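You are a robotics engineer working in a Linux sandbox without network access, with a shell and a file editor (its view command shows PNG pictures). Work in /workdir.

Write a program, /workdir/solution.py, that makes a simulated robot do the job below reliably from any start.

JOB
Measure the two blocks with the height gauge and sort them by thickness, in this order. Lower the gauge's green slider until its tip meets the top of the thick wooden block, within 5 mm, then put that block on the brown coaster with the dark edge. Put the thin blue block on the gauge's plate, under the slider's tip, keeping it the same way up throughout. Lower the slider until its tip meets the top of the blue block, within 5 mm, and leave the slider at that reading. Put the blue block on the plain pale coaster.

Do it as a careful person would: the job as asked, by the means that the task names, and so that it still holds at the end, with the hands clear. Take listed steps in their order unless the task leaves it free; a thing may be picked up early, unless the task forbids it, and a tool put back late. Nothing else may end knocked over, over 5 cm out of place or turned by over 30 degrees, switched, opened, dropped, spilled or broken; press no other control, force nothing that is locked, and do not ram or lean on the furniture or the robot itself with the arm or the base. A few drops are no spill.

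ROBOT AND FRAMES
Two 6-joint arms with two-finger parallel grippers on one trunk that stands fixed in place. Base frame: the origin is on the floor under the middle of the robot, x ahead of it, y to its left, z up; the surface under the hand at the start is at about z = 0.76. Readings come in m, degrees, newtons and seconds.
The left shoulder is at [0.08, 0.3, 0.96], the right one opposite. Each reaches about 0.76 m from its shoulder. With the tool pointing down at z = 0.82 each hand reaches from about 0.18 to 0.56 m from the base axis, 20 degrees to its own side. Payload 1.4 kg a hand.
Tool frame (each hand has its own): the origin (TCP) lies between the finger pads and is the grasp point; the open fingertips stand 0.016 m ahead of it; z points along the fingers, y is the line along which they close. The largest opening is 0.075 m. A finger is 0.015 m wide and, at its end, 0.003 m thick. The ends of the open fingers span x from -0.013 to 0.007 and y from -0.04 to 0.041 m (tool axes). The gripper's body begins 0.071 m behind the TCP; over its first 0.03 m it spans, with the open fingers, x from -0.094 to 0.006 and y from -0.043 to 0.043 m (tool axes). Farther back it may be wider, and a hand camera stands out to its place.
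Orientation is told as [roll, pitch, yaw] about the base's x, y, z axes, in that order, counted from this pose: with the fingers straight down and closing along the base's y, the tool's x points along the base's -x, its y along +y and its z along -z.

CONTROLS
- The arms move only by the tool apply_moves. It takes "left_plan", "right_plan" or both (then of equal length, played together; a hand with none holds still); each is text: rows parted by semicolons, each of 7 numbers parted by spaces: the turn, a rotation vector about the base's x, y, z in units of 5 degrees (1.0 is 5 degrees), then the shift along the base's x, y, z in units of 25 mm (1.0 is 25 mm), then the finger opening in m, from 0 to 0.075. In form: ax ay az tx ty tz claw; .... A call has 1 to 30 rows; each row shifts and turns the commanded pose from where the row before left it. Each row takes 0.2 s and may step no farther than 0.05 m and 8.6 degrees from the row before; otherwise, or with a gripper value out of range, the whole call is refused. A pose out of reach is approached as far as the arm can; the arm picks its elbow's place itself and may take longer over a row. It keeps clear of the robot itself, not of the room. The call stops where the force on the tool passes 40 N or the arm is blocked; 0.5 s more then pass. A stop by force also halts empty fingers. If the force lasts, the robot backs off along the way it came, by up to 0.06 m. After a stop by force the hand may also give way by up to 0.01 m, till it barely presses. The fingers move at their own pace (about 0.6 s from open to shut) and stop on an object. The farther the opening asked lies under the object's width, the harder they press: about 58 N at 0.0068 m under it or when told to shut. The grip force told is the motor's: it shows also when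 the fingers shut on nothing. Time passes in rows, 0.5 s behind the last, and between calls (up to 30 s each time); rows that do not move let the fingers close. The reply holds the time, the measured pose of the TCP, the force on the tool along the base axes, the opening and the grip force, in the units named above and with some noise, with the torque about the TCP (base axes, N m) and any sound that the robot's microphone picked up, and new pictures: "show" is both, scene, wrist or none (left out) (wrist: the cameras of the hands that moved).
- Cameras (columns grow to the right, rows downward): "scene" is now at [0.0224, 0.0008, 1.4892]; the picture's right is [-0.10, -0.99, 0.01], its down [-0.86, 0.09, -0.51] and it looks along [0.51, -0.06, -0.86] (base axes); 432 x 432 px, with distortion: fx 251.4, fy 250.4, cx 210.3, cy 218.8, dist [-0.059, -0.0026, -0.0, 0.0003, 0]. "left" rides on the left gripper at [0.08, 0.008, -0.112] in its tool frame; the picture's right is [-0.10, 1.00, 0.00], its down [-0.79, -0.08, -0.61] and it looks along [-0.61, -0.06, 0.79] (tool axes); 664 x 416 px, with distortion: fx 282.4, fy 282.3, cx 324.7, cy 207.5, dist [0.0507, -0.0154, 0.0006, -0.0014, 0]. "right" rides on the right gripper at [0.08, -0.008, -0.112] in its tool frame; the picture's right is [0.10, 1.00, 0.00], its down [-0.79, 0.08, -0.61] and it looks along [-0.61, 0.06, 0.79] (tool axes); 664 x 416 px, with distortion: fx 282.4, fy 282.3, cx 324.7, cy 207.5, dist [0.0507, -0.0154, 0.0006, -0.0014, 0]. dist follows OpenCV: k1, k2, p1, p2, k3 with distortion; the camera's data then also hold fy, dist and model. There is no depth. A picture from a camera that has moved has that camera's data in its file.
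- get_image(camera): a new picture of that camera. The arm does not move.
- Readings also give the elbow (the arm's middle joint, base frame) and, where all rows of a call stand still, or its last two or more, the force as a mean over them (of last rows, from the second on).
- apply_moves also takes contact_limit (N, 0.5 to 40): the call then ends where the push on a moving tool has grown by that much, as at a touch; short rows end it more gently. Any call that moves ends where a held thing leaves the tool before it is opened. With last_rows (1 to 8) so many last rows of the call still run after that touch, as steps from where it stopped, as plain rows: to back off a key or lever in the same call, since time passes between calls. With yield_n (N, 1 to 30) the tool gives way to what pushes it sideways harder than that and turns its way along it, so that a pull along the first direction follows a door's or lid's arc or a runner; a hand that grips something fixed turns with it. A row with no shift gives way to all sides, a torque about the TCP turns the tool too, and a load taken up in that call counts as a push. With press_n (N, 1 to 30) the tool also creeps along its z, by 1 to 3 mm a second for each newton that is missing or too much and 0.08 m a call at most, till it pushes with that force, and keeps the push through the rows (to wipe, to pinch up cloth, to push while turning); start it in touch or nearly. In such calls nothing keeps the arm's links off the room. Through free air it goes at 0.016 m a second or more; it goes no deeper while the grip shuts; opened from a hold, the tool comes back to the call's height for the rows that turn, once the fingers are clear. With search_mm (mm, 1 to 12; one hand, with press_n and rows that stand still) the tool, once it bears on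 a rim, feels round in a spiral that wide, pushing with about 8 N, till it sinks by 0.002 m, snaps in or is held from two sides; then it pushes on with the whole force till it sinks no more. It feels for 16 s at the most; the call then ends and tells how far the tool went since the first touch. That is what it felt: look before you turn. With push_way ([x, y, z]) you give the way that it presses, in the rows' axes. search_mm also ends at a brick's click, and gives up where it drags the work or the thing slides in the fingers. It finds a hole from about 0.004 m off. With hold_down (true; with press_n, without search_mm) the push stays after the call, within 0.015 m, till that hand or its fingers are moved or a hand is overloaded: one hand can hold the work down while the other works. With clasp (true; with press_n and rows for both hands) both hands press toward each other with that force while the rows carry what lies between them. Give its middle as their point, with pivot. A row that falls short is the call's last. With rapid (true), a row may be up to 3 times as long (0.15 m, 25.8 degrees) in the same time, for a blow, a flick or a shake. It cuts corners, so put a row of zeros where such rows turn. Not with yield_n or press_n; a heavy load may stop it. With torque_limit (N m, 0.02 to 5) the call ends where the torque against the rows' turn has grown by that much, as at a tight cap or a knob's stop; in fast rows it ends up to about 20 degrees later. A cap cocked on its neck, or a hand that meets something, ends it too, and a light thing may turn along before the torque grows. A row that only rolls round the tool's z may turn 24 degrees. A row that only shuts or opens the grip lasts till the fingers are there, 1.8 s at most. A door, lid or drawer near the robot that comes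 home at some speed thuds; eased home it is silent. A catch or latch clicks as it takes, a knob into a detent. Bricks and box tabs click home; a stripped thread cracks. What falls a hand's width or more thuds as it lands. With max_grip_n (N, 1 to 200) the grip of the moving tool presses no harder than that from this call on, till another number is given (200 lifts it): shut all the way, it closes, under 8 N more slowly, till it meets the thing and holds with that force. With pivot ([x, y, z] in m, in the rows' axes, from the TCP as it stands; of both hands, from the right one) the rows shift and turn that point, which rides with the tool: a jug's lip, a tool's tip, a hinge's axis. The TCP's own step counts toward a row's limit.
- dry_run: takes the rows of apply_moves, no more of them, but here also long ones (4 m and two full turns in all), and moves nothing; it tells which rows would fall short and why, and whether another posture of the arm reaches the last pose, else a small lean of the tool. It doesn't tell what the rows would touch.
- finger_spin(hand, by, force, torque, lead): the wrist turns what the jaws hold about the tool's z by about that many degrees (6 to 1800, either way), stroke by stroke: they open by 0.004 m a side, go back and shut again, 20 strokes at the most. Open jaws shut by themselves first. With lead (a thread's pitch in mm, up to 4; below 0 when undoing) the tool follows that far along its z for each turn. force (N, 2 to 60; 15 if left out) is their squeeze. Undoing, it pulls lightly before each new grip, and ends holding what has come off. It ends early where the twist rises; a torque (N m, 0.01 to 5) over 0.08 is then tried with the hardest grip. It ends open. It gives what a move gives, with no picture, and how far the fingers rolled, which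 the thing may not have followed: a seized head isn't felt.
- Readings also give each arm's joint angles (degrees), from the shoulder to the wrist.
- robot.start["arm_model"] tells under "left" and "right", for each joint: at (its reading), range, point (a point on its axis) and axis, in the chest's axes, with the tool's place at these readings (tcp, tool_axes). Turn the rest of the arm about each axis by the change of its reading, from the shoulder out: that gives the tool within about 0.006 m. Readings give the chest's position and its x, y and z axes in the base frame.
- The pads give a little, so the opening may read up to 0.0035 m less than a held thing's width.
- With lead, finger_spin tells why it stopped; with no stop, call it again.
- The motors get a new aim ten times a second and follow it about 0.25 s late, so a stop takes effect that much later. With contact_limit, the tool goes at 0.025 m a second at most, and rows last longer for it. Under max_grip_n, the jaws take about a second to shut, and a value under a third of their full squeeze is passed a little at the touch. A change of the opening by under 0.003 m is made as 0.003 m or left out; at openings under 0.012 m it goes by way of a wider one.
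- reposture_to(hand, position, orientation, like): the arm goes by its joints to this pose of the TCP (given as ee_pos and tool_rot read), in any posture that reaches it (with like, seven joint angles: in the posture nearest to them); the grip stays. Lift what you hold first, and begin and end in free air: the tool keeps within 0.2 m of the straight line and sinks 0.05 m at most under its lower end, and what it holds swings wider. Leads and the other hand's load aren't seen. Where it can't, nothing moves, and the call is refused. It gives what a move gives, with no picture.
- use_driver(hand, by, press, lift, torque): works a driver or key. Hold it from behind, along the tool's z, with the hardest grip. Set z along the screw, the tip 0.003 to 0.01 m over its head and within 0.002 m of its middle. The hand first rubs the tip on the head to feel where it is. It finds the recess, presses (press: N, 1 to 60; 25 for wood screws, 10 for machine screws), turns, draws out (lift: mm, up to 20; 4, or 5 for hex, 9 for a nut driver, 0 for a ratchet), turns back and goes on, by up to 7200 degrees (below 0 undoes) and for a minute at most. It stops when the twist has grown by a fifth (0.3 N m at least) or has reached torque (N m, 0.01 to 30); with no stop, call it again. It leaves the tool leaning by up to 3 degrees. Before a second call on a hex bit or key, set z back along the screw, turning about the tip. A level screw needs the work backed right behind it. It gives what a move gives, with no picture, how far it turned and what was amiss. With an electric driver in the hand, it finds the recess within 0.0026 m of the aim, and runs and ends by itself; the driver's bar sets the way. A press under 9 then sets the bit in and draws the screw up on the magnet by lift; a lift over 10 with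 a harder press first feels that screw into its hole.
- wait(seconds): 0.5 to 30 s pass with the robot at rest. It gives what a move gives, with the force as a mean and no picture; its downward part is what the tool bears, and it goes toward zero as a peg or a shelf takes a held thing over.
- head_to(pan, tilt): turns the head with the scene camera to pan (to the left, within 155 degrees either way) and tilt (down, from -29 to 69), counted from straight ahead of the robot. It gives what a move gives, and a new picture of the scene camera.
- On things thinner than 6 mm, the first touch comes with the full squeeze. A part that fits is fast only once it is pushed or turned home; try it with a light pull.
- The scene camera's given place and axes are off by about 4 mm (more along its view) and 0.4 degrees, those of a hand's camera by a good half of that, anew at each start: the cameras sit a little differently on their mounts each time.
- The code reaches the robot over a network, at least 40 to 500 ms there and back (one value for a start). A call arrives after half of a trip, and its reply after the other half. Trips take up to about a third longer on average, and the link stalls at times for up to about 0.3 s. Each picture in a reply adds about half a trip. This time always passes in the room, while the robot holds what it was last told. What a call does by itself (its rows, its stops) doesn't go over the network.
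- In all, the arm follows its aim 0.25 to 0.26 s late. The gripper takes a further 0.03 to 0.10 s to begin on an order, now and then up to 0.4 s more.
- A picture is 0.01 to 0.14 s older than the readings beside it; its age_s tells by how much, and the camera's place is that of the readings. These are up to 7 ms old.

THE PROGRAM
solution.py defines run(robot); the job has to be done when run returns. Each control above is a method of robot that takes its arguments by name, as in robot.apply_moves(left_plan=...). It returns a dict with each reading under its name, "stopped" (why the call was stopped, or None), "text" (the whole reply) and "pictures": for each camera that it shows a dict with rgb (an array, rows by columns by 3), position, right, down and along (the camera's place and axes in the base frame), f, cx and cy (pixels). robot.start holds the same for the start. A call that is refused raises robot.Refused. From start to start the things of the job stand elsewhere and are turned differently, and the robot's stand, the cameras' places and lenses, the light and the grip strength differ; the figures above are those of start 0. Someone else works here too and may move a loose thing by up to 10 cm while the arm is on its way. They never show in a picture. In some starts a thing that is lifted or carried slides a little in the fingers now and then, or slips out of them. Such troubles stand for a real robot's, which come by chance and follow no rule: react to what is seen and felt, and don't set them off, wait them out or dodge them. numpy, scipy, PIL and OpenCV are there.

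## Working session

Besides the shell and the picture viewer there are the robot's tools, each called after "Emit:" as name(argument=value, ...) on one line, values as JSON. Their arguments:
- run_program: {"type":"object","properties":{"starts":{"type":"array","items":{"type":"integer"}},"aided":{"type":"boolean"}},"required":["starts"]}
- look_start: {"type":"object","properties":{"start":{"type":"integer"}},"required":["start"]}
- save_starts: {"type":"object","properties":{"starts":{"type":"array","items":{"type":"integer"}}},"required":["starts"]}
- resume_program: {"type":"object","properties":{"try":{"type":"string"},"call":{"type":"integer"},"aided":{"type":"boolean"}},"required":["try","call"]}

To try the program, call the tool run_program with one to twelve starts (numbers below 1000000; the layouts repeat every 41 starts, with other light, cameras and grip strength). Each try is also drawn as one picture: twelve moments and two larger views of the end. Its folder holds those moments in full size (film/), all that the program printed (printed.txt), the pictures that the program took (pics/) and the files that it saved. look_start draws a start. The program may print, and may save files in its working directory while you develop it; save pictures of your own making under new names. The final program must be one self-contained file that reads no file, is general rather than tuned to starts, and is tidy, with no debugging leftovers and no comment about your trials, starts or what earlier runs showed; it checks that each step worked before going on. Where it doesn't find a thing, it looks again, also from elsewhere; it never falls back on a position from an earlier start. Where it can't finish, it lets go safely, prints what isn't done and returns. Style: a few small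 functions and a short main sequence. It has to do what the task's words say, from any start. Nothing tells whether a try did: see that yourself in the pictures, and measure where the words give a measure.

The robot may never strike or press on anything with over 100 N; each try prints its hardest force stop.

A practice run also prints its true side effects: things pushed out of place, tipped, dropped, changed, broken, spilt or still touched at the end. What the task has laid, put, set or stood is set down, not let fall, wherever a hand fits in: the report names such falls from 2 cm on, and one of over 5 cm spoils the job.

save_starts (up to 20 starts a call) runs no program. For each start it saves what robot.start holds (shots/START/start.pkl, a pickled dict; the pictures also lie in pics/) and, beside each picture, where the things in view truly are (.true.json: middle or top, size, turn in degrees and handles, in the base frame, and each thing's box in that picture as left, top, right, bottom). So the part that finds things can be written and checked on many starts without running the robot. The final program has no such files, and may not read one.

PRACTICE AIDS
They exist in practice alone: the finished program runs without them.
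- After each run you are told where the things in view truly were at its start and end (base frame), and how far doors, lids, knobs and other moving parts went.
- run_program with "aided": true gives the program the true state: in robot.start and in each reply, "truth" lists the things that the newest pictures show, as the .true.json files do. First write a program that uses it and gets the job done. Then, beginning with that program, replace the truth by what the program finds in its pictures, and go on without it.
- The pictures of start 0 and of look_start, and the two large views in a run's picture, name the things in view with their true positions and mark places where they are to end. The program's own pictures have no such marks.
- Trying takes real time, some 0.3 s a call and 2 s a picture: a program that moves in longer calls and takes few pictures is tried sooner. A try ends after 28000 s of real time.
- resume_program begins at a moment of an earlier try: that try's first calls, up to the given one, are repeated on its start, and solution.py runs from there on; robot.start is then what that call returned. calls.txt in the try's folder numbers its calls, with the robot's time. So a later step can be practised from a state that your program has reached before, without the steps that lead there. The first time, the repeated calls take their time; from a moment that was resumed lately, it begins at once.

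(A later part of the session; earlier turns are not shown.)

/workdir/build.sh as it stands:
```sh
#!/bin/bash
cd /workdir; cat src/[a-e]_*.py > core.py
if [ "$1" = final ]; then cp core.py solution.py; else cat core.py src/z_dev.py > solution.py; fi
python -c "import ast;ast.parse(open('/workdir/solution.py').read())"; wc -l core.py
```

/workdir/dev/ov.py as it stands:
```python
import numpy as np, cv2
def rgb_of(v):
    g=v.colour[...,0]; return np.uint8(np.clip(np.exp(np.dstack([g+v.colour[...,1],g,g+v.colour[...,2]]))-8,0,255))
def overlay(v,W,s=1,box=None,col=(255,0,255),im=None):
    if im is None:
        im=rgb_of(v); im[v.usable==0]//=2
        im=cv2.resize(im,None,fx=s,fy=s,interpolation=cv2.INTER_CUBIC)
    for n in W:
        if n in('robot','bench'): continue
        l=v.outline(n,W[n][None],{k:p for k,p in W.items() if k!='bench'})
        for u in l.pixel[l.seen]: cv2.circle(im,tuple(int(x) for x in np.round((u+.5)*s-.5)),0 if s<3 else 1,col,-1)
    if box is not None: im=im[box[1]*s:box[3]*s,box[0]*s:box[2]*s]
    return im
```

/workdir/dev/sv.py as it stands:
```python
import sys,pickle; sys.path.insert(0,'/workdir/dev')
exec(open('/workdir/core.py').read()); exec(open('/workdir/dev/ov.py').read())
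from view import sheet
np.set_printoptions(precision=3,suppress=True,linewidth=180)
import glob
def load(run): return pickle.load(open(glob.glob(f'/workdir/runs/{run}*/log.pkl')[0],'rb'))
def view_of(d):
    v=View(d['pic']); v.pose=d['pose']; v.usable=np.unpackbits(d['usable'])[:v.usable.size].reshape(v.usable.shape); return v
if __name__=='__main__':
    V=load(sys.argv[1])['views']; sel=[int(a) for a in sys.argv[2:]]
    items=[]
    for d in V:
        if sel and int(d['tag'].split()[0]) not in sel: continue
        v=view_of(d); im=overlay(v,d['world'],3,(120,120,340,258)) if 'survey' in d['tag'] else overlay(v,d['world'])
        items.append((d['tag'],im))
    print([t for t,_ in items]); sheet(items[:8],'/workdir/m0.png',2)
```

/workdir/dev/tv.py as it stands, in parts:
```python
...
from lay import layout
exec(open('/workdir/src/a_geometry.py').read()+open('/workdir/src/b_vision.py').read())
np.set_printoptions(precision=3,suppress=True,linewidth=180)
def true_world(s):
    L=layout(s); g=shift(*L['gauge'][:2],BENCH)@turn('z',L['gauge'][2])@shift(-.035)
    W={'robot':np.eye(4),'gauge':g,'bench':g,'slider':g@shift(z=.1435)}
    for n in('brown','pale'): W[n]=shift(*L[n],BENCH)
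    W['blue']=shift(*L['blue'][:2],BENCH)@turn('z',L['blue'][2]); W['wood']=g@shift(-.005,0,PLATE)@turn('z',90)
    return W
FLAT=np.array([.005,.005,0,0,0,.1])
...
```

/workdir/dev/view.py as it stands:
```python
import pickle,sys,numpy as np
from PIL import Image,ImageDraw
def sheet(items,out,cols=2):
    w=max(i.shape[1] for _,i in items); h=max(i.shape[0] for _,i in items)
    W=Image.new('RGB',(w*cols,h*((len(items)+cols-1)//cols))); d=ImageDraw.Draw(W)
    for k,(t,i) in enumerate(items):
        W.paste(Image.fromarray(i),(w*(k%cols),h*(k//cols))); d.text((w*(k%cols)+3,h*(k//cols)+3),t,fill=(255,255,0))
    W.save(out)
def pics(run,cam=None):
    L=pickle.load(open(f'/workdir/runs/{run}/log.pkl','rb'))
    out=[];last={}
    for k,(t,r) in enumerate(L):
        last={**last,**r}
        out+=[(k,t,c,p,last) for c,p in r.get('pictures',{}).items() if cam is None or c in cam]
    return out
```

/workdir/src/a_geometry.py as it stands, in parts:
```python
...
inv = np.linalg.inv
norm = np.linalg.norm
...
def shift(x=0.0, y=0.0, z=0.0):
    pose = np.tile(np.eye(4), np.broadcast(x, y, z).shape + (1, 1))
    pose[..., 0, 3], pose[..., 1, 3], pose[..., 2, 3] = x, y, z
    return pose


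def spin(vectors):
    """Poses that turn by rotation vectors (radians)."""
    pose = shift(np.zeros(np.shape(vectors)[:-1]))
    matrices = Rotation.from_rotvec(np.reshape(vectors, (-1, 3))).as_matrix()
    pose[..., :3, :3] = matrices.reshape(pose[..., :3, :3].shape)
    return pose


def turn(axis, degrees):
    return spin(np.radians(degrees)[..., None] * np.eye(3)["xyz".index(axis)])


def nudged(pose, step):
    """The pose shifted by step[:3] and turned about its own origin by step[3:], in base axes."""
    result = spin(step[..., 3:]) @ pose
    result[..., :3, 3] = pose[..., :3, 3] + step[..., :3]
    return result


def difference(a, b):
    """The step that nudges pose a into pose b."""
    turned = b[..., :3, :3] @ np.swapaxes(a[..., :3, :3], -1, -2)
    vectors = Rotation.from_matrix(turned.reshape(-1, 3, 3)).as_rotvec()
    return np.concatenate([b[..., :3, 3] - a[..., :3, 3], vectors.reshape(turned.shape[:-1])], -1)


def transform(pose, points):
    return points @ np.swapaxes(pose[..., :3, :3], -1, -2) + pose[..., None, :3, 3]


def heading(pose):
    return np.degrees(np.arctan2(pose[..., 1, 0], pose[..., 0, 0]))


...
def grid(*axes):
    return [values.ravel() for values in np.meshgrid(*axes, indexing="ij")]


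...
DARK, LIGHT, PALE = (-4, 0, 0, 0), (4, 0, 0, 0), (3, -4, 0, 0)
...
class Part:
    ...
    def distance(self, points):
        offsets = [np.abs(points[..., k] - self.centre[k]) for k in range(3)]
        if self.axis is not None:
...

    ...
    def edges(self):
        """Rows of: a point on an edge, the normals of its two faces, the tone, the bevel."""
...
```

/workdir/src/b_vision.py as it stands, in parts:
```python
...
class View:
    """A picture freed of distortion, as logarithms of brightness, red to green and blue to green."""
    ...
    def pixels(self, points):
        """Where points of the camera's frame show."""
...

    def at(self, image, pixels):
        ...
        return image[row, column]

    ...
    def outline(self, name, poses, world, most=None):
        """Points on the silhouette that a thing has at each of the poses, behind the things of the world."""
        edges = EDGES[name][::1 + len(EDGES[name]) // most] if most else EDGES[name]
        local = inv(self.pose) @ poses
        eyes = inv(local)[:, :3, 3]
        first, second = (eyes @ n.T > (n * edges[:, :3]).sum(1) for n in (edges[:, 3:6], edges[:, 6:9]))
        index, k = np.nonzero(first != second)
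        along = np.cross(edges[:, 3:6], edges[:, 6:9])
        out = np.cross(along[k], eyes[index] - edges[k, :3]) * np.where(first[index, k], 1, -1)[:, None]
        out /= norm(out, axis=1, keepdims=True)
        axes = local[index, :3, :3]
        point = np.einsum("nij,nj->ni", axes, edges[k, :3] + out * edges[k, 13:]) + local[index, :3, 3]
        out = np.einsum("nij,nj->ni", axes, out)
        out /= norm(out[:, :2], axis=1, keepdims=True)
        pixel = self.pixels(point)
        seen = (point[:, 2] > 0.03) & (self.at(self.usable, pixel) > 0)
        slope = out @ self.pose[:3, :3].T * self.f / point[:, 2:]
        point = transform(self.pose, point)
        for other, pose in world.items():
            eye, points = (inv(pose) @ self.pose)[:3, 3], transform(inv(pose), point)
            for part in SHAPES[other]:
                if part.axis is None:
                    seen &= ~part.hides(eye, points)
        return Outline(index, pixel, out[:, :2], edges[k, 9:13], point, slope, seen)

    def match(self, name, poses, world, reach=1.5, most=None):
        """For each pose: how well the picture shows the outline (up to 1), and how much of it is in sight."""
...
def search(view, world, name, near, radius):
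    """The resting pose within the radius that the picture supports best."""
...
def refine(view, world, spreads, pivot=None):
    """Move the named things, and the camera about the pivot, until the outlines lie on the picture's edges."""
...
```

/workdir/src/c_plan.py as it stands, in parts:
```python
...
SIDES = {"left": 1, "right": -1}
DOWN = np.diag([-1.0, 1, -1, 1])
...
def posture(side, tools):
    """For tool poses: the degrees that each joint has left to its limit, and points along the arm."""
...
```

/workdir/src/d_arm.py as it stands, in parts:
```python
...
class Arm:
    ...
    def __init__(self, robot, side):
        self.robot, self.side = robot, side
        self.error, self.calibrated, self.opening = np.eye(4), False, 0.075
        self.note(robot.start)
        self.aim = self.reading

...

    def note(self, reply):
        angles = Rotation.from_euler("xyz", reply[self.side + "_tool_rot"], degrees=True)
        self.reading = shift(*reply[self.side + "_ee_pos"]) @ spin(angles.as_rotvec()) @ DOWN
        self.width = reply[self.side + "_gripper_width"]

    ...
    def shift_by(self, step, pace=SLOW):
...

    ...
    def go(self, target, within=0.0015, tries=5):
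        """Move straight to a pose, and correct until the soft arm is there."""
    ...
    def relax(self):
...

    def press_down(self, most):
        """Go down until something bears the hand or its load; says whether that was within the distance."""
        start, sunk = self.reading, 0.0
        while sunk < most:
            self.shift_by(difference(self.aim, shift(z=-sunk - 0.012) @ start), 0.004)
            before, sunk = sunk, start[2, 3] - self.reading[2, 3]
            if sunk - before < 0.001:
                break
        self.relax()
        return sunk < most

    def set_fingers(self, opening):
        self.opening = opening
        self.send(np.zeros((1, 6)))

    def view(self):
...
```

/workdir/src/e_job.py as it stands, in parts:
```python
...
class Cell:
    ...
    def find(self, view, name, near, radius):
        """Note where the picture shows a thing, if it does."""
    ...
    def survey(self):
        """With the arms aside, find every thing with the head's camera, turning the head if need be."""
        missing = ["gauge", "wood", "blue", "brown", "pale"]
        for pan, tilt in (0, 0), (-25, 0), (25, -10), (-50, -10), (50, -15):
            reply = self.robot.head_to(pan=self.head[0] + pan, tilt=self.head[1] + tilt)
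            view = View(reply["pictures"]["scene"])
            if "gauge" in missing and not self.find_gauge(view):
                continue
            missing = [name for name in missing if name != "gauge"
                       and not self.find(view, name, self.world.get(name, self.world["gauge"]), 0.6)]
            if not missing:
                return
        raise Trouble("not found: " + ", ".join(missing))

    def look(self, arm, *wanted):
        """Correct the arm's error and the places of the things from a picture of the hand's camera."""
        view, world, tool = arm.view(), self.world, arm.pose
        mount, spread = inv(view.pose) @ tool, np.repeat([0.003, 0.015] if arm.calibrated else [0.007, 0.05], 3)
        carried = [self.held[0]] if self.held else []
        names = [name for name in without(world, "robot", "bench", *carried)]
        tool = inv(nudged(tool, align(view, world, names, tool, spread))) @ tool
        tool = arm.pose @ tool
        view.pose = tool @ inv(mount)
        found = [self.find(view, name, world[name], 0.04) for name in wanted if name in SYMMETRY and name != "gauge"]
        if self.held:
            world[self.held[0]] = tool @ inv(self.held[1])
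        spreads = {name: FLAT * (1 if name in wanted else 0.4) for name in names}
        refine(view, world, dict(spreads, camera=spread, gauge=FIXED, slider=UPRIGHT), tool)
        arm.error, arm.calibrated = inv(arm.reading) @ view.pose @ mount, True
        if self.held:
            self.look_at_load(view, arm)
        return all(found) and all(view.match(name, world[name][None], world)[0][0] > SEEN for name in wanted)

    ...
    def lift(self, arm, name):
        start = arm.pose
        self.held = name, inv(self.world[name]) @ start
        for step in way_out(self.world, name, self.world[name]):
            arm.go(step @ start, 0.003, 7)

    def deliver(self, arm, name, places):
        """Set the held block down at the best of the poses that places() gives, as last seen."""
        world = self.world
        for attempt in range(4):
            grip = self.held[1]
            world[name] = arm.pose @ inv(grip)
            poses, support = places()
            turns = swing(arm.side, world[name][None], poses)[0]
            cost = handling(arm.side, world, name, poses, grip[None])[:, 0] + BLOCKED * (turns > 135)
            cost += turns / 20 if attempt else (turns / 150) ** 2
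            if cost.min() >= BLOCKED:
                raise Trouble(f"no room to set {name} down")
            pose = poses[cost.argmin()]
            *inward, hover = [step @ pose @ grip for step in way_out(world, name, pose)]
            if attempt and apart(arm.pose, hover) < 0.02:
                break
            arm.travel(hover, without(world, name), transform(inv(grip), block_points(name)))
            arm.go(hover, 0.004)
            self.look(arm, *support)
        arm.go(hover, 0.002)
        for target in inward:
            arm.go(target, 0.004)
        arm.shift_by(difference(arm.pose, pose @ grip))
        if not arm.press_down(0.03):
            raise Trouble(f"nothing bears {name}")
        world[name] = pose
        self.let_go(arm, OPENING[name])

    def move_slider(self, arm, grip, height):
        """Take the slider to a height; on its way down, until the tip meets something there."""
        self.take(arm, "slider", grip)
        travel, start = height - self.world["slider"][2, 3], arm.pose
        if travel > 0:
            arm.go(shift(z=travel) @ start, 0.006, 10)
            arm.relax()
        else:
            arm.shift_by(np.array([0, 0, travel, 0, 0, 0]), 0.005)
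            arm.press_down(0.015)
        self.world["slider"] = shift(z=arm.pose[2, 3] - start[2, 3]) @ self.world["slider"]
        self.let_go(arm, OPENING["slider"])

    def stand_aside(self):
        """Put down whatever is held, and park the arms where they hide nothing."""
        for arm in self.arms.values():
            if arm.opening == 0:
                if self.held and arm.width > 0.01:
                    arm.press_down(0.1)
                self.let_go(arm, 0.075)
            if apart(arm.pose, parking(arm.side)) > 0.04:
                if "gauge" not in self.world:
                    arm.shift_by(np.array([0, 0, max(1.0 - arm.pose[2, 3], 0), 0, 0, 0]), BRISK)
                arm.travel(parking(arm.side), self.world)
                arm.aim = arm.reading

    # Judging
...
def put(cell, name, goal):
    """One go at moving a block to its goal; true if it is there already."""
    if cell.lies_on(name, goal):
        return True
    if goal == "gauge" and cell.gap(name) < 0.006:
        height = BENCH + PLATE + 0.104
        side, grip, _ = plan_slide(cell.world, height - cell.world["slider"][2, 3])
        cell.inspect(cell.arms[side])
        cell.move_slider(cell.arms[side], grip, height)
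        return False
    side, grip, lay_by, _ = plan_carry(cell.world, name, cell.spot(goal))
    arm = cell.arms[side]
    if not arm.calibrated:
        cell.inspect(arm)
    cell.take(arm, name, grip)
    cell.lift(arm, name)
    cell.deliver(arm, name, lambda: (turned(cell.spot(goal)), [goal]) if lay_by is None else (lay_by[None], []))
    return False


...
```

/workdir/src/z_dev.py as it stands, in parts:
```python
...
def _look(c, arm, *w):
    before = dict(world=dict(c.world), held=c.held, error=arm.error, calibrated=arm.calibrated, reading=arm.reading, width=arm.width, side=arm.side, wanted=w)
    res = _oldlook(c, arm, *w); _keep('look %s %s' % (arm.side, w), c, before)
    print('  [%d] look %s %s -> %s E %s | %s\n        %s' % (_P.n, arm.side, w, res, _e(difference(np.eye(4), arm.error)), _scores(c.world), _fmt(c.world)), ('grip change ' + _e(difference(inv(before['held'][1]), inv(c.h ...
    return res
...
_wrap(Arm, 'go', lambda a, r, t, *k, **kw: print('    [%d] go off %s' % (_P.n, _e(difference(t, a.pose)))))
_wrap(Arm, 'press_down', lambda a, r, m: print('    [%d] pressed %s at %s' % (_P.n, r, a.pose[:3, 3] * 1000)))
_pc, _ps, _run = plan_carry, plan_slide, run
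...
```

View /workdir/m0.png

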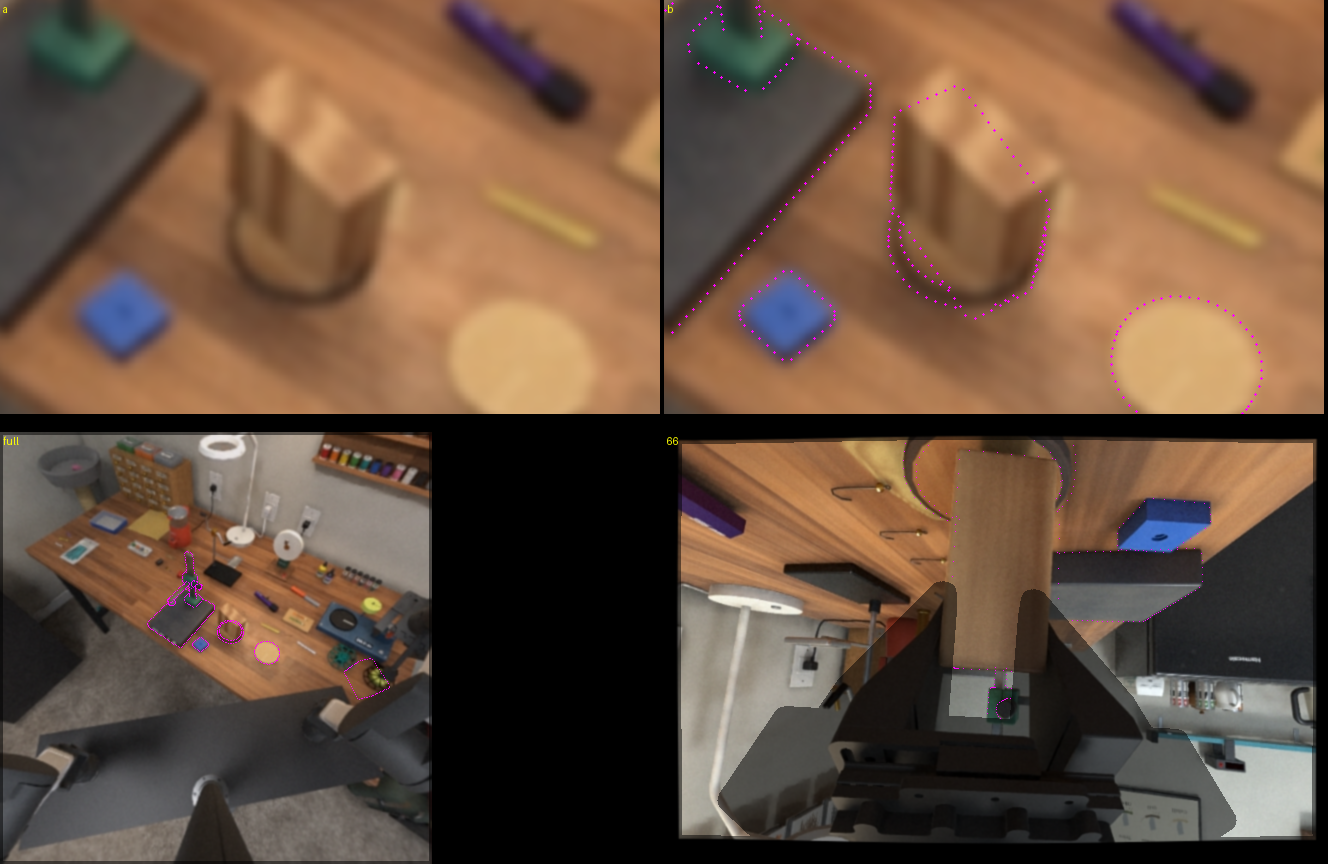

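```bash
cd /workdir; cat > dev/lead.py <<'E'
import sys; sys.path.insert(0,'/workdir/dev')
from sv import *
np.set_printoptions(precision=1,suppress=True,linewidth=180)
L=load(sys.argv[1])['log']; a,b=int(sys.argv[2]),int(sys.argv[3])
def rd(r,s): return shift(*r[s+'_ee_pos'])@spin(Rotation.from_euler('xyz',r[s+'_tool_rot'],degrees=True).as_rotvec())@DOWN
s0=int(glob.glob(f'/workdir/runs/{sys.argv[1]}*')[0].split('start')[1])
aim={}; last={}
for n,(k,kw,r) in enumerate(L,1):
    for s in SIDES:
        if s+'_plan' in kw:
            rows=np.array([[float(v) for v in x.split()] for x in kw[s+'_plan'].split(';')])
            if s not in aim: aim[s]=last.get(s)
            if aim[s] is None: 
                aim[s]=rd(r,s); continue
            for w in rows: aim[s]=nudged(aim[s],np.r_[w[3:6]*.025,np.radians(w[:3]*5)])
            R=rd(r,s); d=difference(R,aim[s])
            if a<=n<=b: print(n,s[0],len(rows),'cmd',rows[:,3:6].sum(0)*25,'moved',(R-last[s])[:3,3]*1000,'lead',d[:3]*1000,np.degrees(d[3:]),'F',np.array(r[s+'_contact_force']),'w %.1f'%(r[s+'_gripper_width']*1000),r['stopped'] or '')
            if r['stopped']: aim[s]=R
    for s in SIDES:
        if s+'_ee_pos' in r: last[s]=rd(r,s)
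E
python dev/lead.py 007 3 77
cat > /tmp/w.py <<'E'
import sys; sys.path.insert(0,'/workdir/dev')
from tv import *
for s in range(40):
    st=pickle.load(open(f'/workdir/shots/{s}/start.pkl','rb')); v=View(st['pictures']['scene']); T=true_world(s); W={'robot':np.eye(4)}
    W['gauge']=search(v,W,'gauge',T['gauge'],.04); refine(v,W,{'gauge':FLAT}); w=W['gauge']@inv(T['gauge'])@T['wood']
    def col(x,y,z): 
        p=np.transpose(grid(x,y,z)); return np.median(v.at(v.colour,v.pixels(transform(inv(v.pose)@w,p))),0)
    e=(inv(w)@v.pose)[:3,3]; g=np.linspace
    t=np.median(v.at(v.colour,v.pixels(transform(inv(v.pose)@T['gauge'],np.transpose(grid(g(.1,.17,9),g(-.4,-.15,9),[0]))))),0)
    print(s,'top',col(g(-.04,.04,9),g(-.015,.015,4),[.095])-t,'side',col(g(-.04,.04,9),[np.sign(e[1])*.0225],g(.02,.08,5))-t,'end',col([np.sign(e[0])*.05],g(-.015,.015,4),g(.02,.08,5))-t,'table',t)
E
python /tmp/w.py
```

```text
3 r 5 cmd [  0.    0.  115.6] moved [ -2.5  -0.2 110.9] lead [2.5 0.2 4.7] [ 0.  -0.4  0. ] F [-6.4  0.  -4. ] w 75.0 
4 r 15 cmd [-195.7 -200.3   24.7] moved [-192.2 -199.9   24.7] lead [-1.  -0.2  4.7] [-0.3 -0.5 -0.5] F [ 1.  -0.7 -0.9] w 75.0 
6 r 24 cmd [252.6 414.  -38.6] moved [251.5 410.  -35.6] lead [0.1 3.9 1.6] [ 0.  -0.5  0.7] F [-3.5 -1.7 -1.5] w 75.0 
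7 r 1 cmd [0. 0. 0.] moved [0.  0.  0.1] lead [0.1 3.9 1.5] [ 0.  -0.5  0.7] F [-3.7 -2.4 -1.3] w 75.0 
8 r 1 cmd [0. 0. 0.] moved [-0.7  1.3 -0.1] lead [0.8 2.6 1.6] [ 0.1 -0.4  0.6] F [-2.6 -3.1 -1.2] w 45.1 
9 r 11 cmd [ 52.8  27.2 -25.9] moved [ 54.2  28.5 -20.8] lead [-0.5  1.3 -3.5] [-0.7  0.1  0. ] F [-3.8 -3.7  0.6] w 45.1 
10 r 1 cmd [0. 0. 0.] moved [ 0.  -0.1  0.1] lead [-0.5  1.4 -3.6] [-0.7  0.1  0. ] F [-1.  -2.   2.2] w 45.1 
11 r 4 cmd [ 22.4   1.1 -10.3] moved [ 17.1   0.5 -15.2] lead [4.8 1.9 1.3] [ 0.2 -0.5 -0.2] F [-1.4 -0.6  0.3] w 45.1 
12 r 2 cmd [5.3 0.5 4.9] moved [7.2 0.3 6.5] lead [ 2.9  2.2 -0.3] [ 0.1 -0.2 -0.2] F [-4.5 -1.7 -0.3] w 45.1 
13 r 5 cmd [ 25.4   4.8 -17.6] moved [ 26.    4.8 -18. ] lead [2.3 2.2 0. ] [ 0.  -0.3 -0.1] F [-5.7 -2.3  0.5] w 45.1 
14 r 2 cmd [ 6.3  1.2 -3.6] moved [ 5.5  1.7 -3.5] lead [ 3.1  1.7 -0.1] [-0.1 -0.3 -0.1] F [-4.4 -2.4  0.4] w 45.1 
15 r 1 cmd [0. 0. 0.] moved [ 1.9 -1.1  1.5] lead [ 1.2  2.8 -1.6] [-0.1  0.3  0.3] F [-1.6 -1.7  1.1] w 19.3 
16 r 3 cmd [  0.    0.  -13.2] moved [ 0.   0.  -6.9] lead [ 1.2  2.8 -7.9] [-0.1  0.3  0.4] F [-2.4 -1.1  2.5] w 19.3 
17 r 1 cmd [-2.2 -3.   0.6] moved [ 0.3 -0.5 -1.1] lead [-1.3  0.3 -6.2] [ 0.5  0.2 -0.1] F [3.  3.4 1.8] w 19.3 
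18 r 1 cmd [ 0.   0.  -1.1] moved [ 0.1  0.  -0.3] lead [-1.4  0.3 -7. ] [ 0.5  0.1 -0.1] F [1.5 0.9 1.5] w 19.3 
19 r 2 cmd [ 0.4 -0.5 11.7] moved [0.  0.  0.7] lead [-1.  -0.2  4. ] [ 0.6 -0.1  0.1] F [2.  1.7 0. ] w 19.3 
20 r 1 cmd [0. 0. 0.] moved [ 0.   0.2 -0.1] lead [-1.  -0.4  4.1] [ 0.6 -0.1  0.1] F [ 0.5  0.9 -1.4] w 45.3 
21 r 10 cmd [-56.1  -9.3  31.5] moved [-51.9  -8.3  32.9] lead [-5.2 -1.4  2.7] [ 0.1  0.1 -0.2] F [ 3.9  2.3 -0.8] w 45.3 
22 r 10 cmd [-58.9 -17.6  32.1] moved [-64.1 -18.7  27.1] lead [ 0.  -0.3  7.7] [ 0.5 -0.5 -0.2] F [-0.4  0.5 -2.8] w 45.3 
23 r 1 cmd [0. 0. 0.] moved [0.1 0.  0.1] lead [-0.1 -0.3  7.6] [ 0.5 -0.4 -0.1] F [-1.   0.4 -2. ] w 45.3 
24 r 24 cmd [-241.6 -416.5   39.6] moved [-239.7 -418.9   46.5] lead [-1.9  2.1  0.7] [ 0.   0.1 -0.7] F [ 2.2 -1.3  0.3] w 45.3 
26 r 24 cmd [240.4 421.  -44.9] moved [235.9 420.5 -44.6] lead [2.5 2.7 0.4] [ 0.3 -0.3  0.6] F [-0.4  0.2  0.9] w 45.3 
27 r 1 cmd [0. 0. 0.] moved [-0.2  0.4  0. ] lead [2.7 2.3 0.4] [ 0.3 -0.3  0.5] F [-2.4 -2.4  0.2] w 45.3 
28 r 1 cmd [0. 0. 0.] moved [0.1 0.1 0.1] lead [2.6 2.2 0.3] [ 0.3 -0.3  0.5] F [-2.6 -1.5 -0.5] w 45.3 
29 r 10 cmd [ 60.4  17.7 -41.5] moved [ 64.4  19.1 -35.3] lead [-1.3  0.8 -5.9] [-0.8  0.4  0.1] F [ 0.  -0.3  3.2] w 45.3 
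30 r 1 cmd [0. 0. 0.] moved [ 0.   0.  -0.1] lead [-1.3  0.8 -5.8] [-0.8  0.4  0.1] F [ 0.9 -0.1  2.5] w 45.3 
31 r 4 cmd [ 20.    0.9 -10.1] moved [ 13.6   2.4 -15. ] lead [ 5.1 -0.6 -0.9] [-0.2 -0.2 -0.3] F [-2.9 -1.3  0.8] w 45.3 
32 r 2 cmd [ 6.4 -1.5  4.9] moved [ 7.5 -2.3  5.7] lead [ 4.   0.2 -1.7] [-0.  0.  0.] F [-4.2 -1.7  0. ] w 45.3 
33 r 5 cmd [ 26.2   5.5 -16.8] moved [ 25.8   4.2 -18.1] lead [ 4.4  1.5 -0.3] [ 0.3 -0.3  0.3] F [-4.5 -3.1  0.7] w 45.3 
34 r 2 cmd [ 7.3  2.4 -2.7] moved [ 8.2  2.9 -1.3] lead [ 3.5  1.  -1.7] [ 0.  -0.4  0.3] F [-6.3 -4.1 -0.3] w 45.3 
35 r 1 cmd [-0.9 -0.5 -1.4] moved [ 0.8 -0.3  1.4] lead [ 1.8  0.8 -4.5] [-0.3 -0.1  0.4] F [-0.5 -0.1  1.6] w 45.3 
36 r 1 cmd [-1.7 -0.2 -2.8] moved [-0.7  1.1 -0.3] lead [ 0.7 -0.5 -7. ] [-0.4  0.3  0.4] F [-0.7 -0.3  2. ] w 45.3 
37 r 1 cmd [0. 0. 0.] moved [ 0.6 -1.  -0.5] lead [ 0.1  0.5 -6.5] [-0.4  0.3  0.4] F [-1.5  0.9  2. ] w 19.3 
38 r 1 cmd [ 0.   0.  -3.2] moved [ 0.  -0.1 -0.5] lead [ 0.1  0.6 -9.2] [-0.5  0.3  0.5] F [-1.6 -0.3  4.6] w 19.3 
39 r 1 cmd [-2.1  1.5 -2.1] moved [-1.3  1.9 -2.5] lead [-0.6  0.2 -8.8] [ 0.1 -0.  -0.5] F [1.2 1.  3.7] w 19.1 
40 r 1 cmd [ 0.   0.  -2.5] moved [ 0.2 -0.2 -0.2] lead [ -0.8   0.4 -11.1] [ 0.1  0.1 -0.5] F [2.5 1.3 4.5] w 19.1 
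41 r 2 cmd [-1.1  1.7 11.8] moved [-0.2  0.5  0.7] lead [-1.7  1.6 -0. ] [ 0.3 -0.1 -0.6] F [-1.5 -0.2  0.2] w 19.1 
42 r 1 cmd [0. 0. 0.] moved [-0.2  0.1 -0.2] lead [-1.5  1.5  0.2] [ 0.1 -0.2 -0.4] F [ 0.8 -0.3  0.1] w 45.3 
43 r 10 cmd [-55.9  -9.6  31.7] moved [-54.3  -7.4  30.3] lead [-3.2 -0.6  1.5] [-0.2 -0.1 -0.4] F [ 4.5  2.7 -0.4] w 45.3 
44 r 10 cmd [-54.8 -22.3  39.6] moved [-59.  -23.   34.5] lead [1.  0.1 6.7] [ 0.8 -0.5 -0.3] F [-0.8  1.  -4. ] w 45.3 
45 r 1 cmd [0. 0. 0.] moved [ 0.1  0.  -0.1] lead [0.9 0.1 6.8] [ 0.9 -0.4 -0.3] F [-1.   0.5 -2.4] w 45.3 
46 r 24 cmd [-242.  -417.3   39.2] moved [-240.7 -418.6   47.8] lead [-0.4  1.4 -1.8] [ 0.3  0.2 -0.1] F [ 1.5 -2.8  2.5] w 45.3 
48 r 1 cmd [0. 0. 0.] moved [ 0.   0.3 -0.2] lead [ 0.1  1.5 -1.5] [ 0.2  0.4 -0.1] F [ 1.2 -0.7  0.9] w 75.0 
49 r 26 cmd [ 258.7  487.2 -113.4] moved [ 255.5  484.6 -116. ] lead [3.3 4.1 1. ] [ 0.2 -0.5  0.8] F [-3.4 -3.4 -0.7] w 75.0 
50 r 1 cmd [0. 0. 0.] moved [0.8 1.  0.3] lead [2.5 3.1 0.7] [ 0.1 -0.4  0.7] F [-3.3 -2.5  0.3] w 75.0 
51 r 5 cmd [ 13.8  20.7 -16.1] moved [ 14.2  19.3 -14.1] lead [ 2.1  4.5 -1.2] [ 0.1 -0.5  0.1] F [-2.8 -2.5 -0.4] w 75.0 
52 r 5 cmd [ 15.4  17.6 -24.6] moved [ 14.6  18.4 -23.9] lead [ 3.   3.7 -1.9] [-0.1 -0.4 -0.2] F [-6.  -4.6  0.4] w 75.0 
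53 r 2 cmd [ 4.8  3.2 -6.4] moved [ 6.4  3.6 -4.8] lead [ 1.4  3.3 -3.5] [-0.3 -0.1 -0.1] F [-4.2 -3.9  0.5] w 75.0 
54 r 1 cmd [-1.6 -0.4 -1.6] moved [ 0.   0.5 -1.3] lead [-0.3  2.4 -3.8] [-0.3  0.1 -0. ] F [-3.5 -3.7 -0.8] w 75.0 
55 r 1 cmd [-1.6 -0.9 -0.3] moved [-0.8 -0.4 -0.7] lead [-1.1  1.9 -3.3] [-0.2  0.2  0. ] F [-6.2 -4.2  0.3] w 75.0 
56 r 1 cmd [0. 0. 0.] moved [1.1 0.3 1. ] lead [-2.2  1.6 -4.3] [-0.3  0.4  0.2] F [-0.8 -1.4  1. ] w 44.6 
57 r 8 cmd [-34.7  34.8   0. ] moved [-24.1  30.1   1.3] lead [-12.8   6.4  -5.6] [0.6 1.8 1.3] F [8.7 4.2 0.8] w 44.6 
58 r 2 cmd [-10.6   4.7  -1.3] moved [-8.4  5.7 -0.5] lead [-15.    5.4  -6.4] [0.3 2.5 1.6] F [ 3.3 -0.8  0. ] w 44.6 
59 r 2 cmd [-2.2 -1.  13.2] moved [-10.    0.9   1.2] lead [-7.2  3.5  5.6] [0.4 1.4 1.3] F [ 3.   1.3 -2.8] w 44.6 
60 r 3 cmd [ 7.8 -1.9 12. ] moved [-3.2 -2.6  3.1] lead [ 3.8  4.2 14.5] [ 1.6 -1.5  0.5] F [ 4.2  3.7 -3.1] w 44.6 
61 r 3 cmd [11.   0.7  8.9] moved [ 3.9 -3.2 -0.4] lead [10.9  8.1 23.8] [ 2.7 -3.8 -0.1] F [ 1.6  0.9 -3.4] w 44.6 
62 r 2 cmd [7.1 3.9 9.3] moved [7.5 2.1 4.8] lead [10.5  9.9 28.3] [ 3.1 -4.2  0. ] F [ 2.3  2.5 -3.6] w 44.6 
63 r 1 cmd [-0.4  1.8  4.5] moved [0.  0.4 2.6] lead [10.1 11.4 30.2] [ 3.3 -4.3 -0. ] F [ 4.4  3.4 -3.6] w 44.6 
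64 r 27 cmd [ -33.5 -229.5  -23.1] moved [ -39.5 -223.8   -8.1] lead [16.   5.7 15.2] [ 1.4 -3.8  0.1] F [-5.6 -2.1 -1.1] w 44.6 
65 r 3 cmd [  6.   -5.7 -15. ] moved [  7.2  -4.2 -14.1] lead [14.8  4.2 14.3] [ 1.3 -3.4  0.5] F [-4.8 -1.4 -3.7] w 44.6 
66 r 1 cmd [0. 0. 0.] moved [ 0.2 -0.4  0. ] lead [14.6  4.6 14.3] [ 1.2 -3.5  0.5] F [-3.3 -1.5 -2. ] w 44.6 
67 r 2 cmd [  0.6 -10.4  -0.4] moved [  3.5 -10.1   1.2] lead [11.7  4.2 12.7] [ 1.  -3.7  0.8] F [-2.   0.9 -1.9] w 44.6 
68 r 1 cmd [-2.9 -0.3 -1.6] moved [-0.6  0.  -1. ] lead [ 9.4  3.9 12.2] [ 0.9 -3.7  0.9] F [ 1.3 -0.2 -0.6] w 44.6 
69 r 1 cmd [-2.3 -0.3 -0.6] moved [-2.6  0.4 -1.9] lead [ 9.7  3.1 13.5] [ 0.9 -3.7  0.8] F [ 1.7  1.5 -3.6] w 44.6 
70 r 2 cmd [  0.3  -0.8 -12.7] moved [ 0.7 -0.7 -9.7] lead [ 9.3  3.1 10.5] [ 0.8 -3.5  0.8] F [-0.7  0.2  0.4] w 44.6 
71 r 7 cmd [ -9.6  -1.7 -24.4] moved [ 5.7  1.9 -4.3] lead [-6.1 -0.5 -9.6] [-0.5  1.7  0.1] F [-4.  -0.6  0.4] w 44.6 
72 r 2 cmd [ 0.   0.  -4.3] moved [ 0.9  1.1 -0.7] lead [ -7.   -1.6 -13.2] [-0.5  2.   0. ] F [-3.3 -1.5  5.6] w 44.6 
73 r 2 cmd [ 6.6  3.  11.3] moved [0.4 1.  0.9] lead [-0.8  0.4 -2.8] [0.2 0.4 0. ] F [-2.8 -1.2 -1.6] w 44.6 
74 r 1 cmd [0. 0. 0.] moved [0.1 0.  0. ] lead [-0.9  0.4 -2.8] [0.2 0.4 0. ] F [-2.7 -0.3 -0.4] w 74.7 
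75 r 10 cmd [-41.5 -24.2  43.8] moved [-37.5 -23.2  42.5] lead [-4.8 -0.6 -1.4] [0.1 0.3 0.2] F [ 3.7  1.9 -0.2] w 74.7 
76 r 19 cmd [-199.5 -297.8  134.3] moved [-202.7 -298.5  129.7] lead [-1.6  0.1  3.2] [-0.4 -0.1 -0.3] F [ 0.6  0.6 -1.4] w 74.7 
0 top [-0.255 -0.008 -0.043] side [-0.502 -0.013 -0.01 ] end [-0.562  0.059 -0.066] table [ 5.081  0.297 -0.352]
1 top [-0.23  -0.02  -0.024] side [-0.435 -0.034 -0.005] end [-0.543  0.051 -0.054] table [ 5.077  0.296 -0.34 ]
2 top [-0.255  0.01  -0.027] side [-0.485  0.008 -0.014] end [-0.543  0.078 -0.059] table [ 5.26   0.292 -0.369]
3 top [-0.228 -0.018 -0.025] side [-0.457 -0.017 -0.007] end [-0.54   0.043 -0.036] table [ 5.122  0.276 -0.358]
4 top [-0.132 -0.021 -0.01 ] side [-0.329 -0.028  0.007] end [-0.494  0.033 -0.026] table [ 4.974  0.32  -0.364]
5 top [-0.167 -0.001 -0.028] side [-0.398 -0.026 -0.003] end [-0.493  0.031 -0.023] table [ 5.048  0.307 -0.367]
6 top [-0.193 -0.01  -0.015] side [-0.413 -0.016  0.007] end [-0.525  0.042 -0.024] table [ 4.965  0.311 -0.356]
7 top [-0.12  -0.018 -0.017] side [-0.328 -0.023  0.009] end [-0.502  0.049 -0.037] table [ 5.146  0.286 -0.371]
8 top [-0.244  0.015 -0.04 ] side [-0.592 -0.008 -0.027] end [-0.551  0.06  -0.041] table [ 5.093  0.295 -0.359]
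9 top [-0.206 -0.011 -0.016] side [-0.407 -0.021 -0.004] end [-0.514  0.057 -0.046] table [ 5.097  0.323 -0.378]
10 top [-0.239  0.001 -0.026] side [-0.426 -0.023  0.006] end [-0.573  0.066 -0.059] table [ 5.028  0.281 -0.35 ]
11 top [-0.23  -0.009 -0.021] side [-0.46  -0.006 -0.009] end [-0.537  0.061 -0.053] table [ 5.166  0.276 -0.359]
12 top [-0.219 -0.007 -0.03 ] side [-0.445 -0.025 -0.012] end [-0.51   0.05  -0.051] table [ 5.248  0.268 -0.341]
13 top [-0.228 -0.015 -0.025] side [-0.403 -0.034 -0.013] end [-0.559  0.035 -0.037] table [ 5.118  0.295 -0.345]
14 top [-0.157 -0.038  0.024] side [-0.473 -0.026  0.006] end [-0.431 -0.003  0.044] table [ 5.099  0.411 -0.448]
15 top [-0.175 -0.006 -0.025] side [-0.42  -0.028 -0.003] end [-0.499  0.042 -0.038] table [ 5.048  0.274 -0.332]
16 top [-0.168 -0.009 -0.03 ] side [-0.383 -0.025 -0.016] end [-0.534  0.051 -0.043] table [ 5.175  0.314 -0.341]
17 top [-0.232 -0.021 -0.007] side [-0.412 -0.028  0.009] end [-0.539  0.049 -0.034] table [ 5.065  0.32  -0.384]
18 top [-0.194  0.012  0.005] side [-0.362 -0.005  0.019] end [-0.504  0.068 -0.031] table [ 5.158  0.321 -0.408]
19 top [-0.22  -0.014 -0.022] side [-0.446 -0.021 -0.008] end [-0.548  0.033 -0.048] table [ 5.034  0.295 -0.349]
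20 top [-0.511 -0.081  0.094] side [-0.544 -0.06   0.029] end [-0.477 -0.007  0.029] table [ 5.075  0.336 -0.391]
21 top [-0.227 -0.014 -0.016] side [-0.429 -0.025 -0.003] end [-0.527  0.042 -0.037] table [ 5.082  0.263 -0.355]
22 top [-0.241 -0.021 -0.024] side [-0.467 -0.013 -0.007] end [-0.614  0.064 -0.066] table [ 5.184  0.316 -0.365]
23 top [-0.193 -0.017 -0.026] side [-0.428 -0.019 -0.004] end [-0.52   0.043 -0.062] table [ 5.009  0.287 -0.359]
24 top [-0.181 -0.012 -0.028] side [-0.359 -0.034 -0.003] end [-0.564  0.033 -0.061] table [ 5.069  0.307 -0.353]
25 top [-0.16  -0.014 -0.021] side [-0.396 -0.023 -0.006] end [-0.492  0.033 -0.026] table [ 5.129  0.312 -0.382]
26 top [-0.217 -0.01  -0.012] side [-0.451 -0.024 -0.002] end [-0.549  0.046 -0.028] table [ 5.113  0.278 -0.347]
27 top [-0.212 -0.014 -0.027] side [-0.443 -0.024 -0.005] end [-0.556  0.047 -0.052] table [ 5.031  0.334 -0.39 ]
28 top [-0.256 -0.003 -0.023] side [-0.413 -0.027 -0.014] end [-0.548  0.045 -0.038] table [ 5.17   0.316 -0.359]
29 top [-0.196  0.003 -0.019] side [-0.44  -0.    -0.013] end [-0.422  0.039 -0.049] table [ 5.144  0.405 -0.424]
30 top [-0.194 -0.02  -0.009] side [-0.403 -0.031  0.006] end [-0.582  0.057 -0.038] table [ 5.126  0.335 -0.388]
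31 top [-0.217 -0.008 -0.03 ] side [-0.473 -0.017 -0.009] end [-0.586  0.041 -0.05 ] table [ 5.159  0.266 -0.313]
32 top [-0.209 -0.013 -0.012] side [-0.423 -0.032  0.004] end [-0.51   0.052 -0.033] table [ 5.123  0.232 -0.31 ]
33 top [-0.25  -0.015 -0.026] side [-0.441 -0.03  -0.01 ] end [-0.549  0.06  -0.072] table [ 5.104  0.322 -0.389]
34 top [-0.24  -0.013 -0.021] side [-0.408 -0.021  0.   ] end [-0.555  0.055 -0.033] table [ 5.148  0.3   -0.367]
35 top [-0.134 -0.042  0.022] side [-0.457 -0.047  0.007] end [-0.499 -0.035  0.065] table [ 5.106  0.299 -0.368]
36 top [-0.231 -0.015 -0.025] side [-0.424 -0.033  0.   ] end [-0.554  0.045 -0.048] table [ 5.027  0.329 -0.373]
37 top [-0.259 -0.006 -0.014] side [-0.481 -0.015  0.007] end [-0.606  0.059 -0.049] table [ 5.117  0.307 -0.395]
38 top [-0.163 -0.011 -0.027] side [-0.35  -0.027  0.002] end [-0.534  0.019 -0.022] table [ 5.052  0.313 -0.344]
39 top [-0.227  0.012 -0.024] side [-0.46  -0.012 -0.007] end [-0.568  0.062 -0.063] table [ 5.012  0.292 -0.354]
```

```bash
cd /workdir; python - <<'E'
import re
def sub(f,a,b):
    s=open(f).read(); assert s.count(a)==1,(f,a,s.count(a)); open(f,'w').write(s.replace(a,b))
f='src/b_vision.py'
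sub(f,'''        """Points on the silhouette that a thing has at each of the poses, behind the things of the world."""''','''        """Points on the silhouette that a thing has at each of the poses, behind the things of the world.

        The wood looks much like the bench, so the creases from its light top to its dark sides count too.
        """''')
sub(f,'''        index, k = np.nonzero(first != second)
''','''        crease = first & second & (edges[:, 8] > 0) & (name == "wood")
        index, k = np.nonzero((first != second) | crease)
        tone = np.where(crease[index, k, None], DARK, edges[k, 9:13])
''')
sub(f,"out[:, :2], edges[k, 9:13], point","out[:, :2], tone, point")
f='src/d_arm.py'
a=open(f).read(); i=a.index('    def press_down'); j=a.index('    def set_fingers')
a=a[:i]+'''    def press_down(self, lead, most):
        """Go down until the hand stays behind its aim by the lead; says whether that was within the distance."""
        start, step = self.reading[2, 3], 1
        while start - self.reading[2, 3] < most and (step > 0.0012 or self.reading[2, 3] - self.aim[2, 3] < lead):
            before = self.reading[2, 3]
            self.shift_by(np.array([0, 0, -0.006, 0, 0, 0]), 0.004)
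            step = before - self.reading[2, 3]
        self.relax()
        return start - self.reading[2, 3] < most

'''+a[j:]
a=a.replace("self.error, self.calibrated, self.opening = np.eye(4), False, 0.075","self.error, self.checked_at, self.opening = np.eye(4), None, 0.075")
a=a.replace('''    def note(self, reply):''','''    def doubt(self):
        """How far the error may be from what was last measured; it changes with the posture."""
        change = 1 if self.checked_at is None else min(norm(difference(self.checked_at, self.reading)), 0.7)
        return np.repeat([0.003 + 0.005 * change, 0.012 + 0.035 * change], 3)

    def note(self, reply):''')
open(f,'w').write(a)
f='src/e_job.py'
sub(f,"np.repeat([0.003, 0.015] if arm.calibrated else [0.007, 0.05], 3)","arm.doubt()")
sub(f,"arm.error, arm.calibrated = inv(arm.reading) @ view.pose @ mount, True","arm.error, arm.checked_at = inv(arm.reading) @ view.pose @ mount, arm.reading")
sub(f,"if not arm.calibrated:","if arm.checked_at is None:")
sub(f,"arm.press_down(0.03)","arm.press_down(0.005, 0.03)")
sub(f,"arm.press_down(0.015)","arm.press_down(0.018, 0.025)")
sub(f,"arm.press_down(0.1)","arm.press_down(0.005, 0.1)")
sub(f,"                arm.aim = arm.reading\n","")
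sub(f,'''            arm.go(step @ start, 0.003, 7)''','''            arm.relax()
            arm.go(step @ start, 0.003, 7)''')
sub(f,'''not self.find(view, name, self.world.get(name, self.world["gauge"]), 0.6)]''','''not self.find(view, name, self.world.get(name, self.world["gauge"]), 0.13 if name in self.world or name == "wood" else 0.6)]''')
f='src/z_dev.py'
sub(f,"calibrated=arm.calibrated","checked_at=arm.checked_at")
sub(f,"lambda a, r, m: print('    [%d] pressed","lambda a, r, l, m: print('    [%d] pressed")
E
./build.sh; cat > /tmp/w.py <<'E'
import sys; sys.path.insert(0,'/workdir/dev')
from sv import *
V=load('007')['views']
for d in V:
    if 'survey' not in d['tag'] or int(d['tag'].split()[0])<77: continue
    v=view_of(d); W=dict(d['world']); near=shift(.464,-.167,.77)@turn('z',-150); W['brown']=shift(.464,-.167,.76)
    o=d['tag']
    for r,c in((.13,near),(.6,near),(.13,shift(.2,-.5,.76)),(.1,shift(.55,-.3,.76)),(.1,shift(.35,-.35,.76))):
        W['wood']=search(v,W,'wood',c,r); refine(v,W,{'wood':FLAT}); o+=' | %.0f %.0f %.0f s%.2f'%(*W['wood'][:2,3]*1000,heading(W['wood']),v.match('wood',W['wood'][None],W)[0][0])
    print(o)
E
python /tmp/w.py; python dev/tv.py 0 5 8 14 20 29 35
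```

```text
918 core.py
77 survey | 471 -166 -153 s0.63 | 471 -165 -155 s0.63 | 188 -559 14 s0.57 | 598 -240 44 s0.26 | 413 -386 41 s0.36
82 survey | 471 -165 -155 s0.63 | 471 -166 -153 s0.62 | 195 -557 18 s0.59 | 521 -344 22 s0.36 | 413 -387 41 s0.35
86 survey | 471 -165 -154 s0.63 | 471 -165 -154 s0.63 | 193 -520 -51 s0.40 | 601 -242 41 s0.30 | 426 -401 42 s0.34
90 survey | 471 -165 -154 s0.63 | 471 -165 -154 s0.63 | 193 -518 -53 s0.51 | 601 -242 41 s0.30 | 414 -387 42 s0.35
94 survey | 471 -165 -155 s0.63 | 471 -165 -154 s0.63 | 194 -517 -53 s0.49 | 599 -240 44 s0.26 | 413 -386 42 s0.37
98 survey | 471 -166 -153 s0.62 | 471 -166 -153 s0.62 | 187 -509 -54 s0.48 | 522 -344 22 s0.33 | 425 -400 42 s0.34
102 survey | 472 -166 -153 s0.62 | 471 -166 -153 s0.62 | 165 -487 -74 s0.48 | 601 -242 41 s0.29 | 426 -401 41 s0.41
 0 sl  -1.8 | ga 0.68/0.80    3    3   -1 | br 0.70/1.00   -1    1   -0 | pa 0.78/0.58   -1    0   -0 | bl 0.83/1.00    3    1   -2 | wo 0.74/0.98   -2   -1    0 | 3.6s
 5 sl  -5.5 | ga 0.65/0.80  -15   -1    1 | br 0.65/1.00  -17    0   -0 | pa 0.80/1.00  -15   -3   -0 | bl 0.79/1.00  -14   -2   -3 | wo 0.71/0.98  -19   -4    0 | 5.1s
 8 sl  -2.1 | ga 0.71/0.80   -2    0    1 | br 0.66/1.00   -4   -1    0 | pa 0.81/1.00    1   -1   -0 | bl 0.81/1.00   -1    0   -4 | wo 0.75/0.98   -3   -3    1 | 3.6s
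14 sl  -3.2 | ga 0.60/0.79   -4   -3    0 | br 0.66/1.00   -8   -2    0 | pa 0.91/1.00   -4   -3    0 | bl 0.64/1.00   -5   -3    3 | wo 0.81/1.00   -8   -4    1 | 3.1s
20 sl  -4.5 | ga 0.65/0.83    7   -5    1 | br 0.71/1.00    4   -2   -0 | pa 0.89/1.00    7   -2    0 | bl 0.75/1.00    6   -3   -2 | wo 0.61/0.99    4   -5   -1 | 3.4s
29 sl  -5.9 | ga 0.65/0.80    0    2    0 | br 0.58/1.00   -4    0   -0 | pa 0.92/1.00   -1   -3   -0 | bl 0.80/1.00   -2   -2    6 | wo 0.74/0.98   -7   -2    1 | 3.5s
35 sl  -1.8 | ga 0.64/0.83    2    7    0 | br 0.63/1.00   -1    6    0 | pa 0.90/1.00    5    3   -0 | bl 0.65/1.00    2    5   -6 | wo 0.79/1.00   -2    5    0 | 3.0s
```

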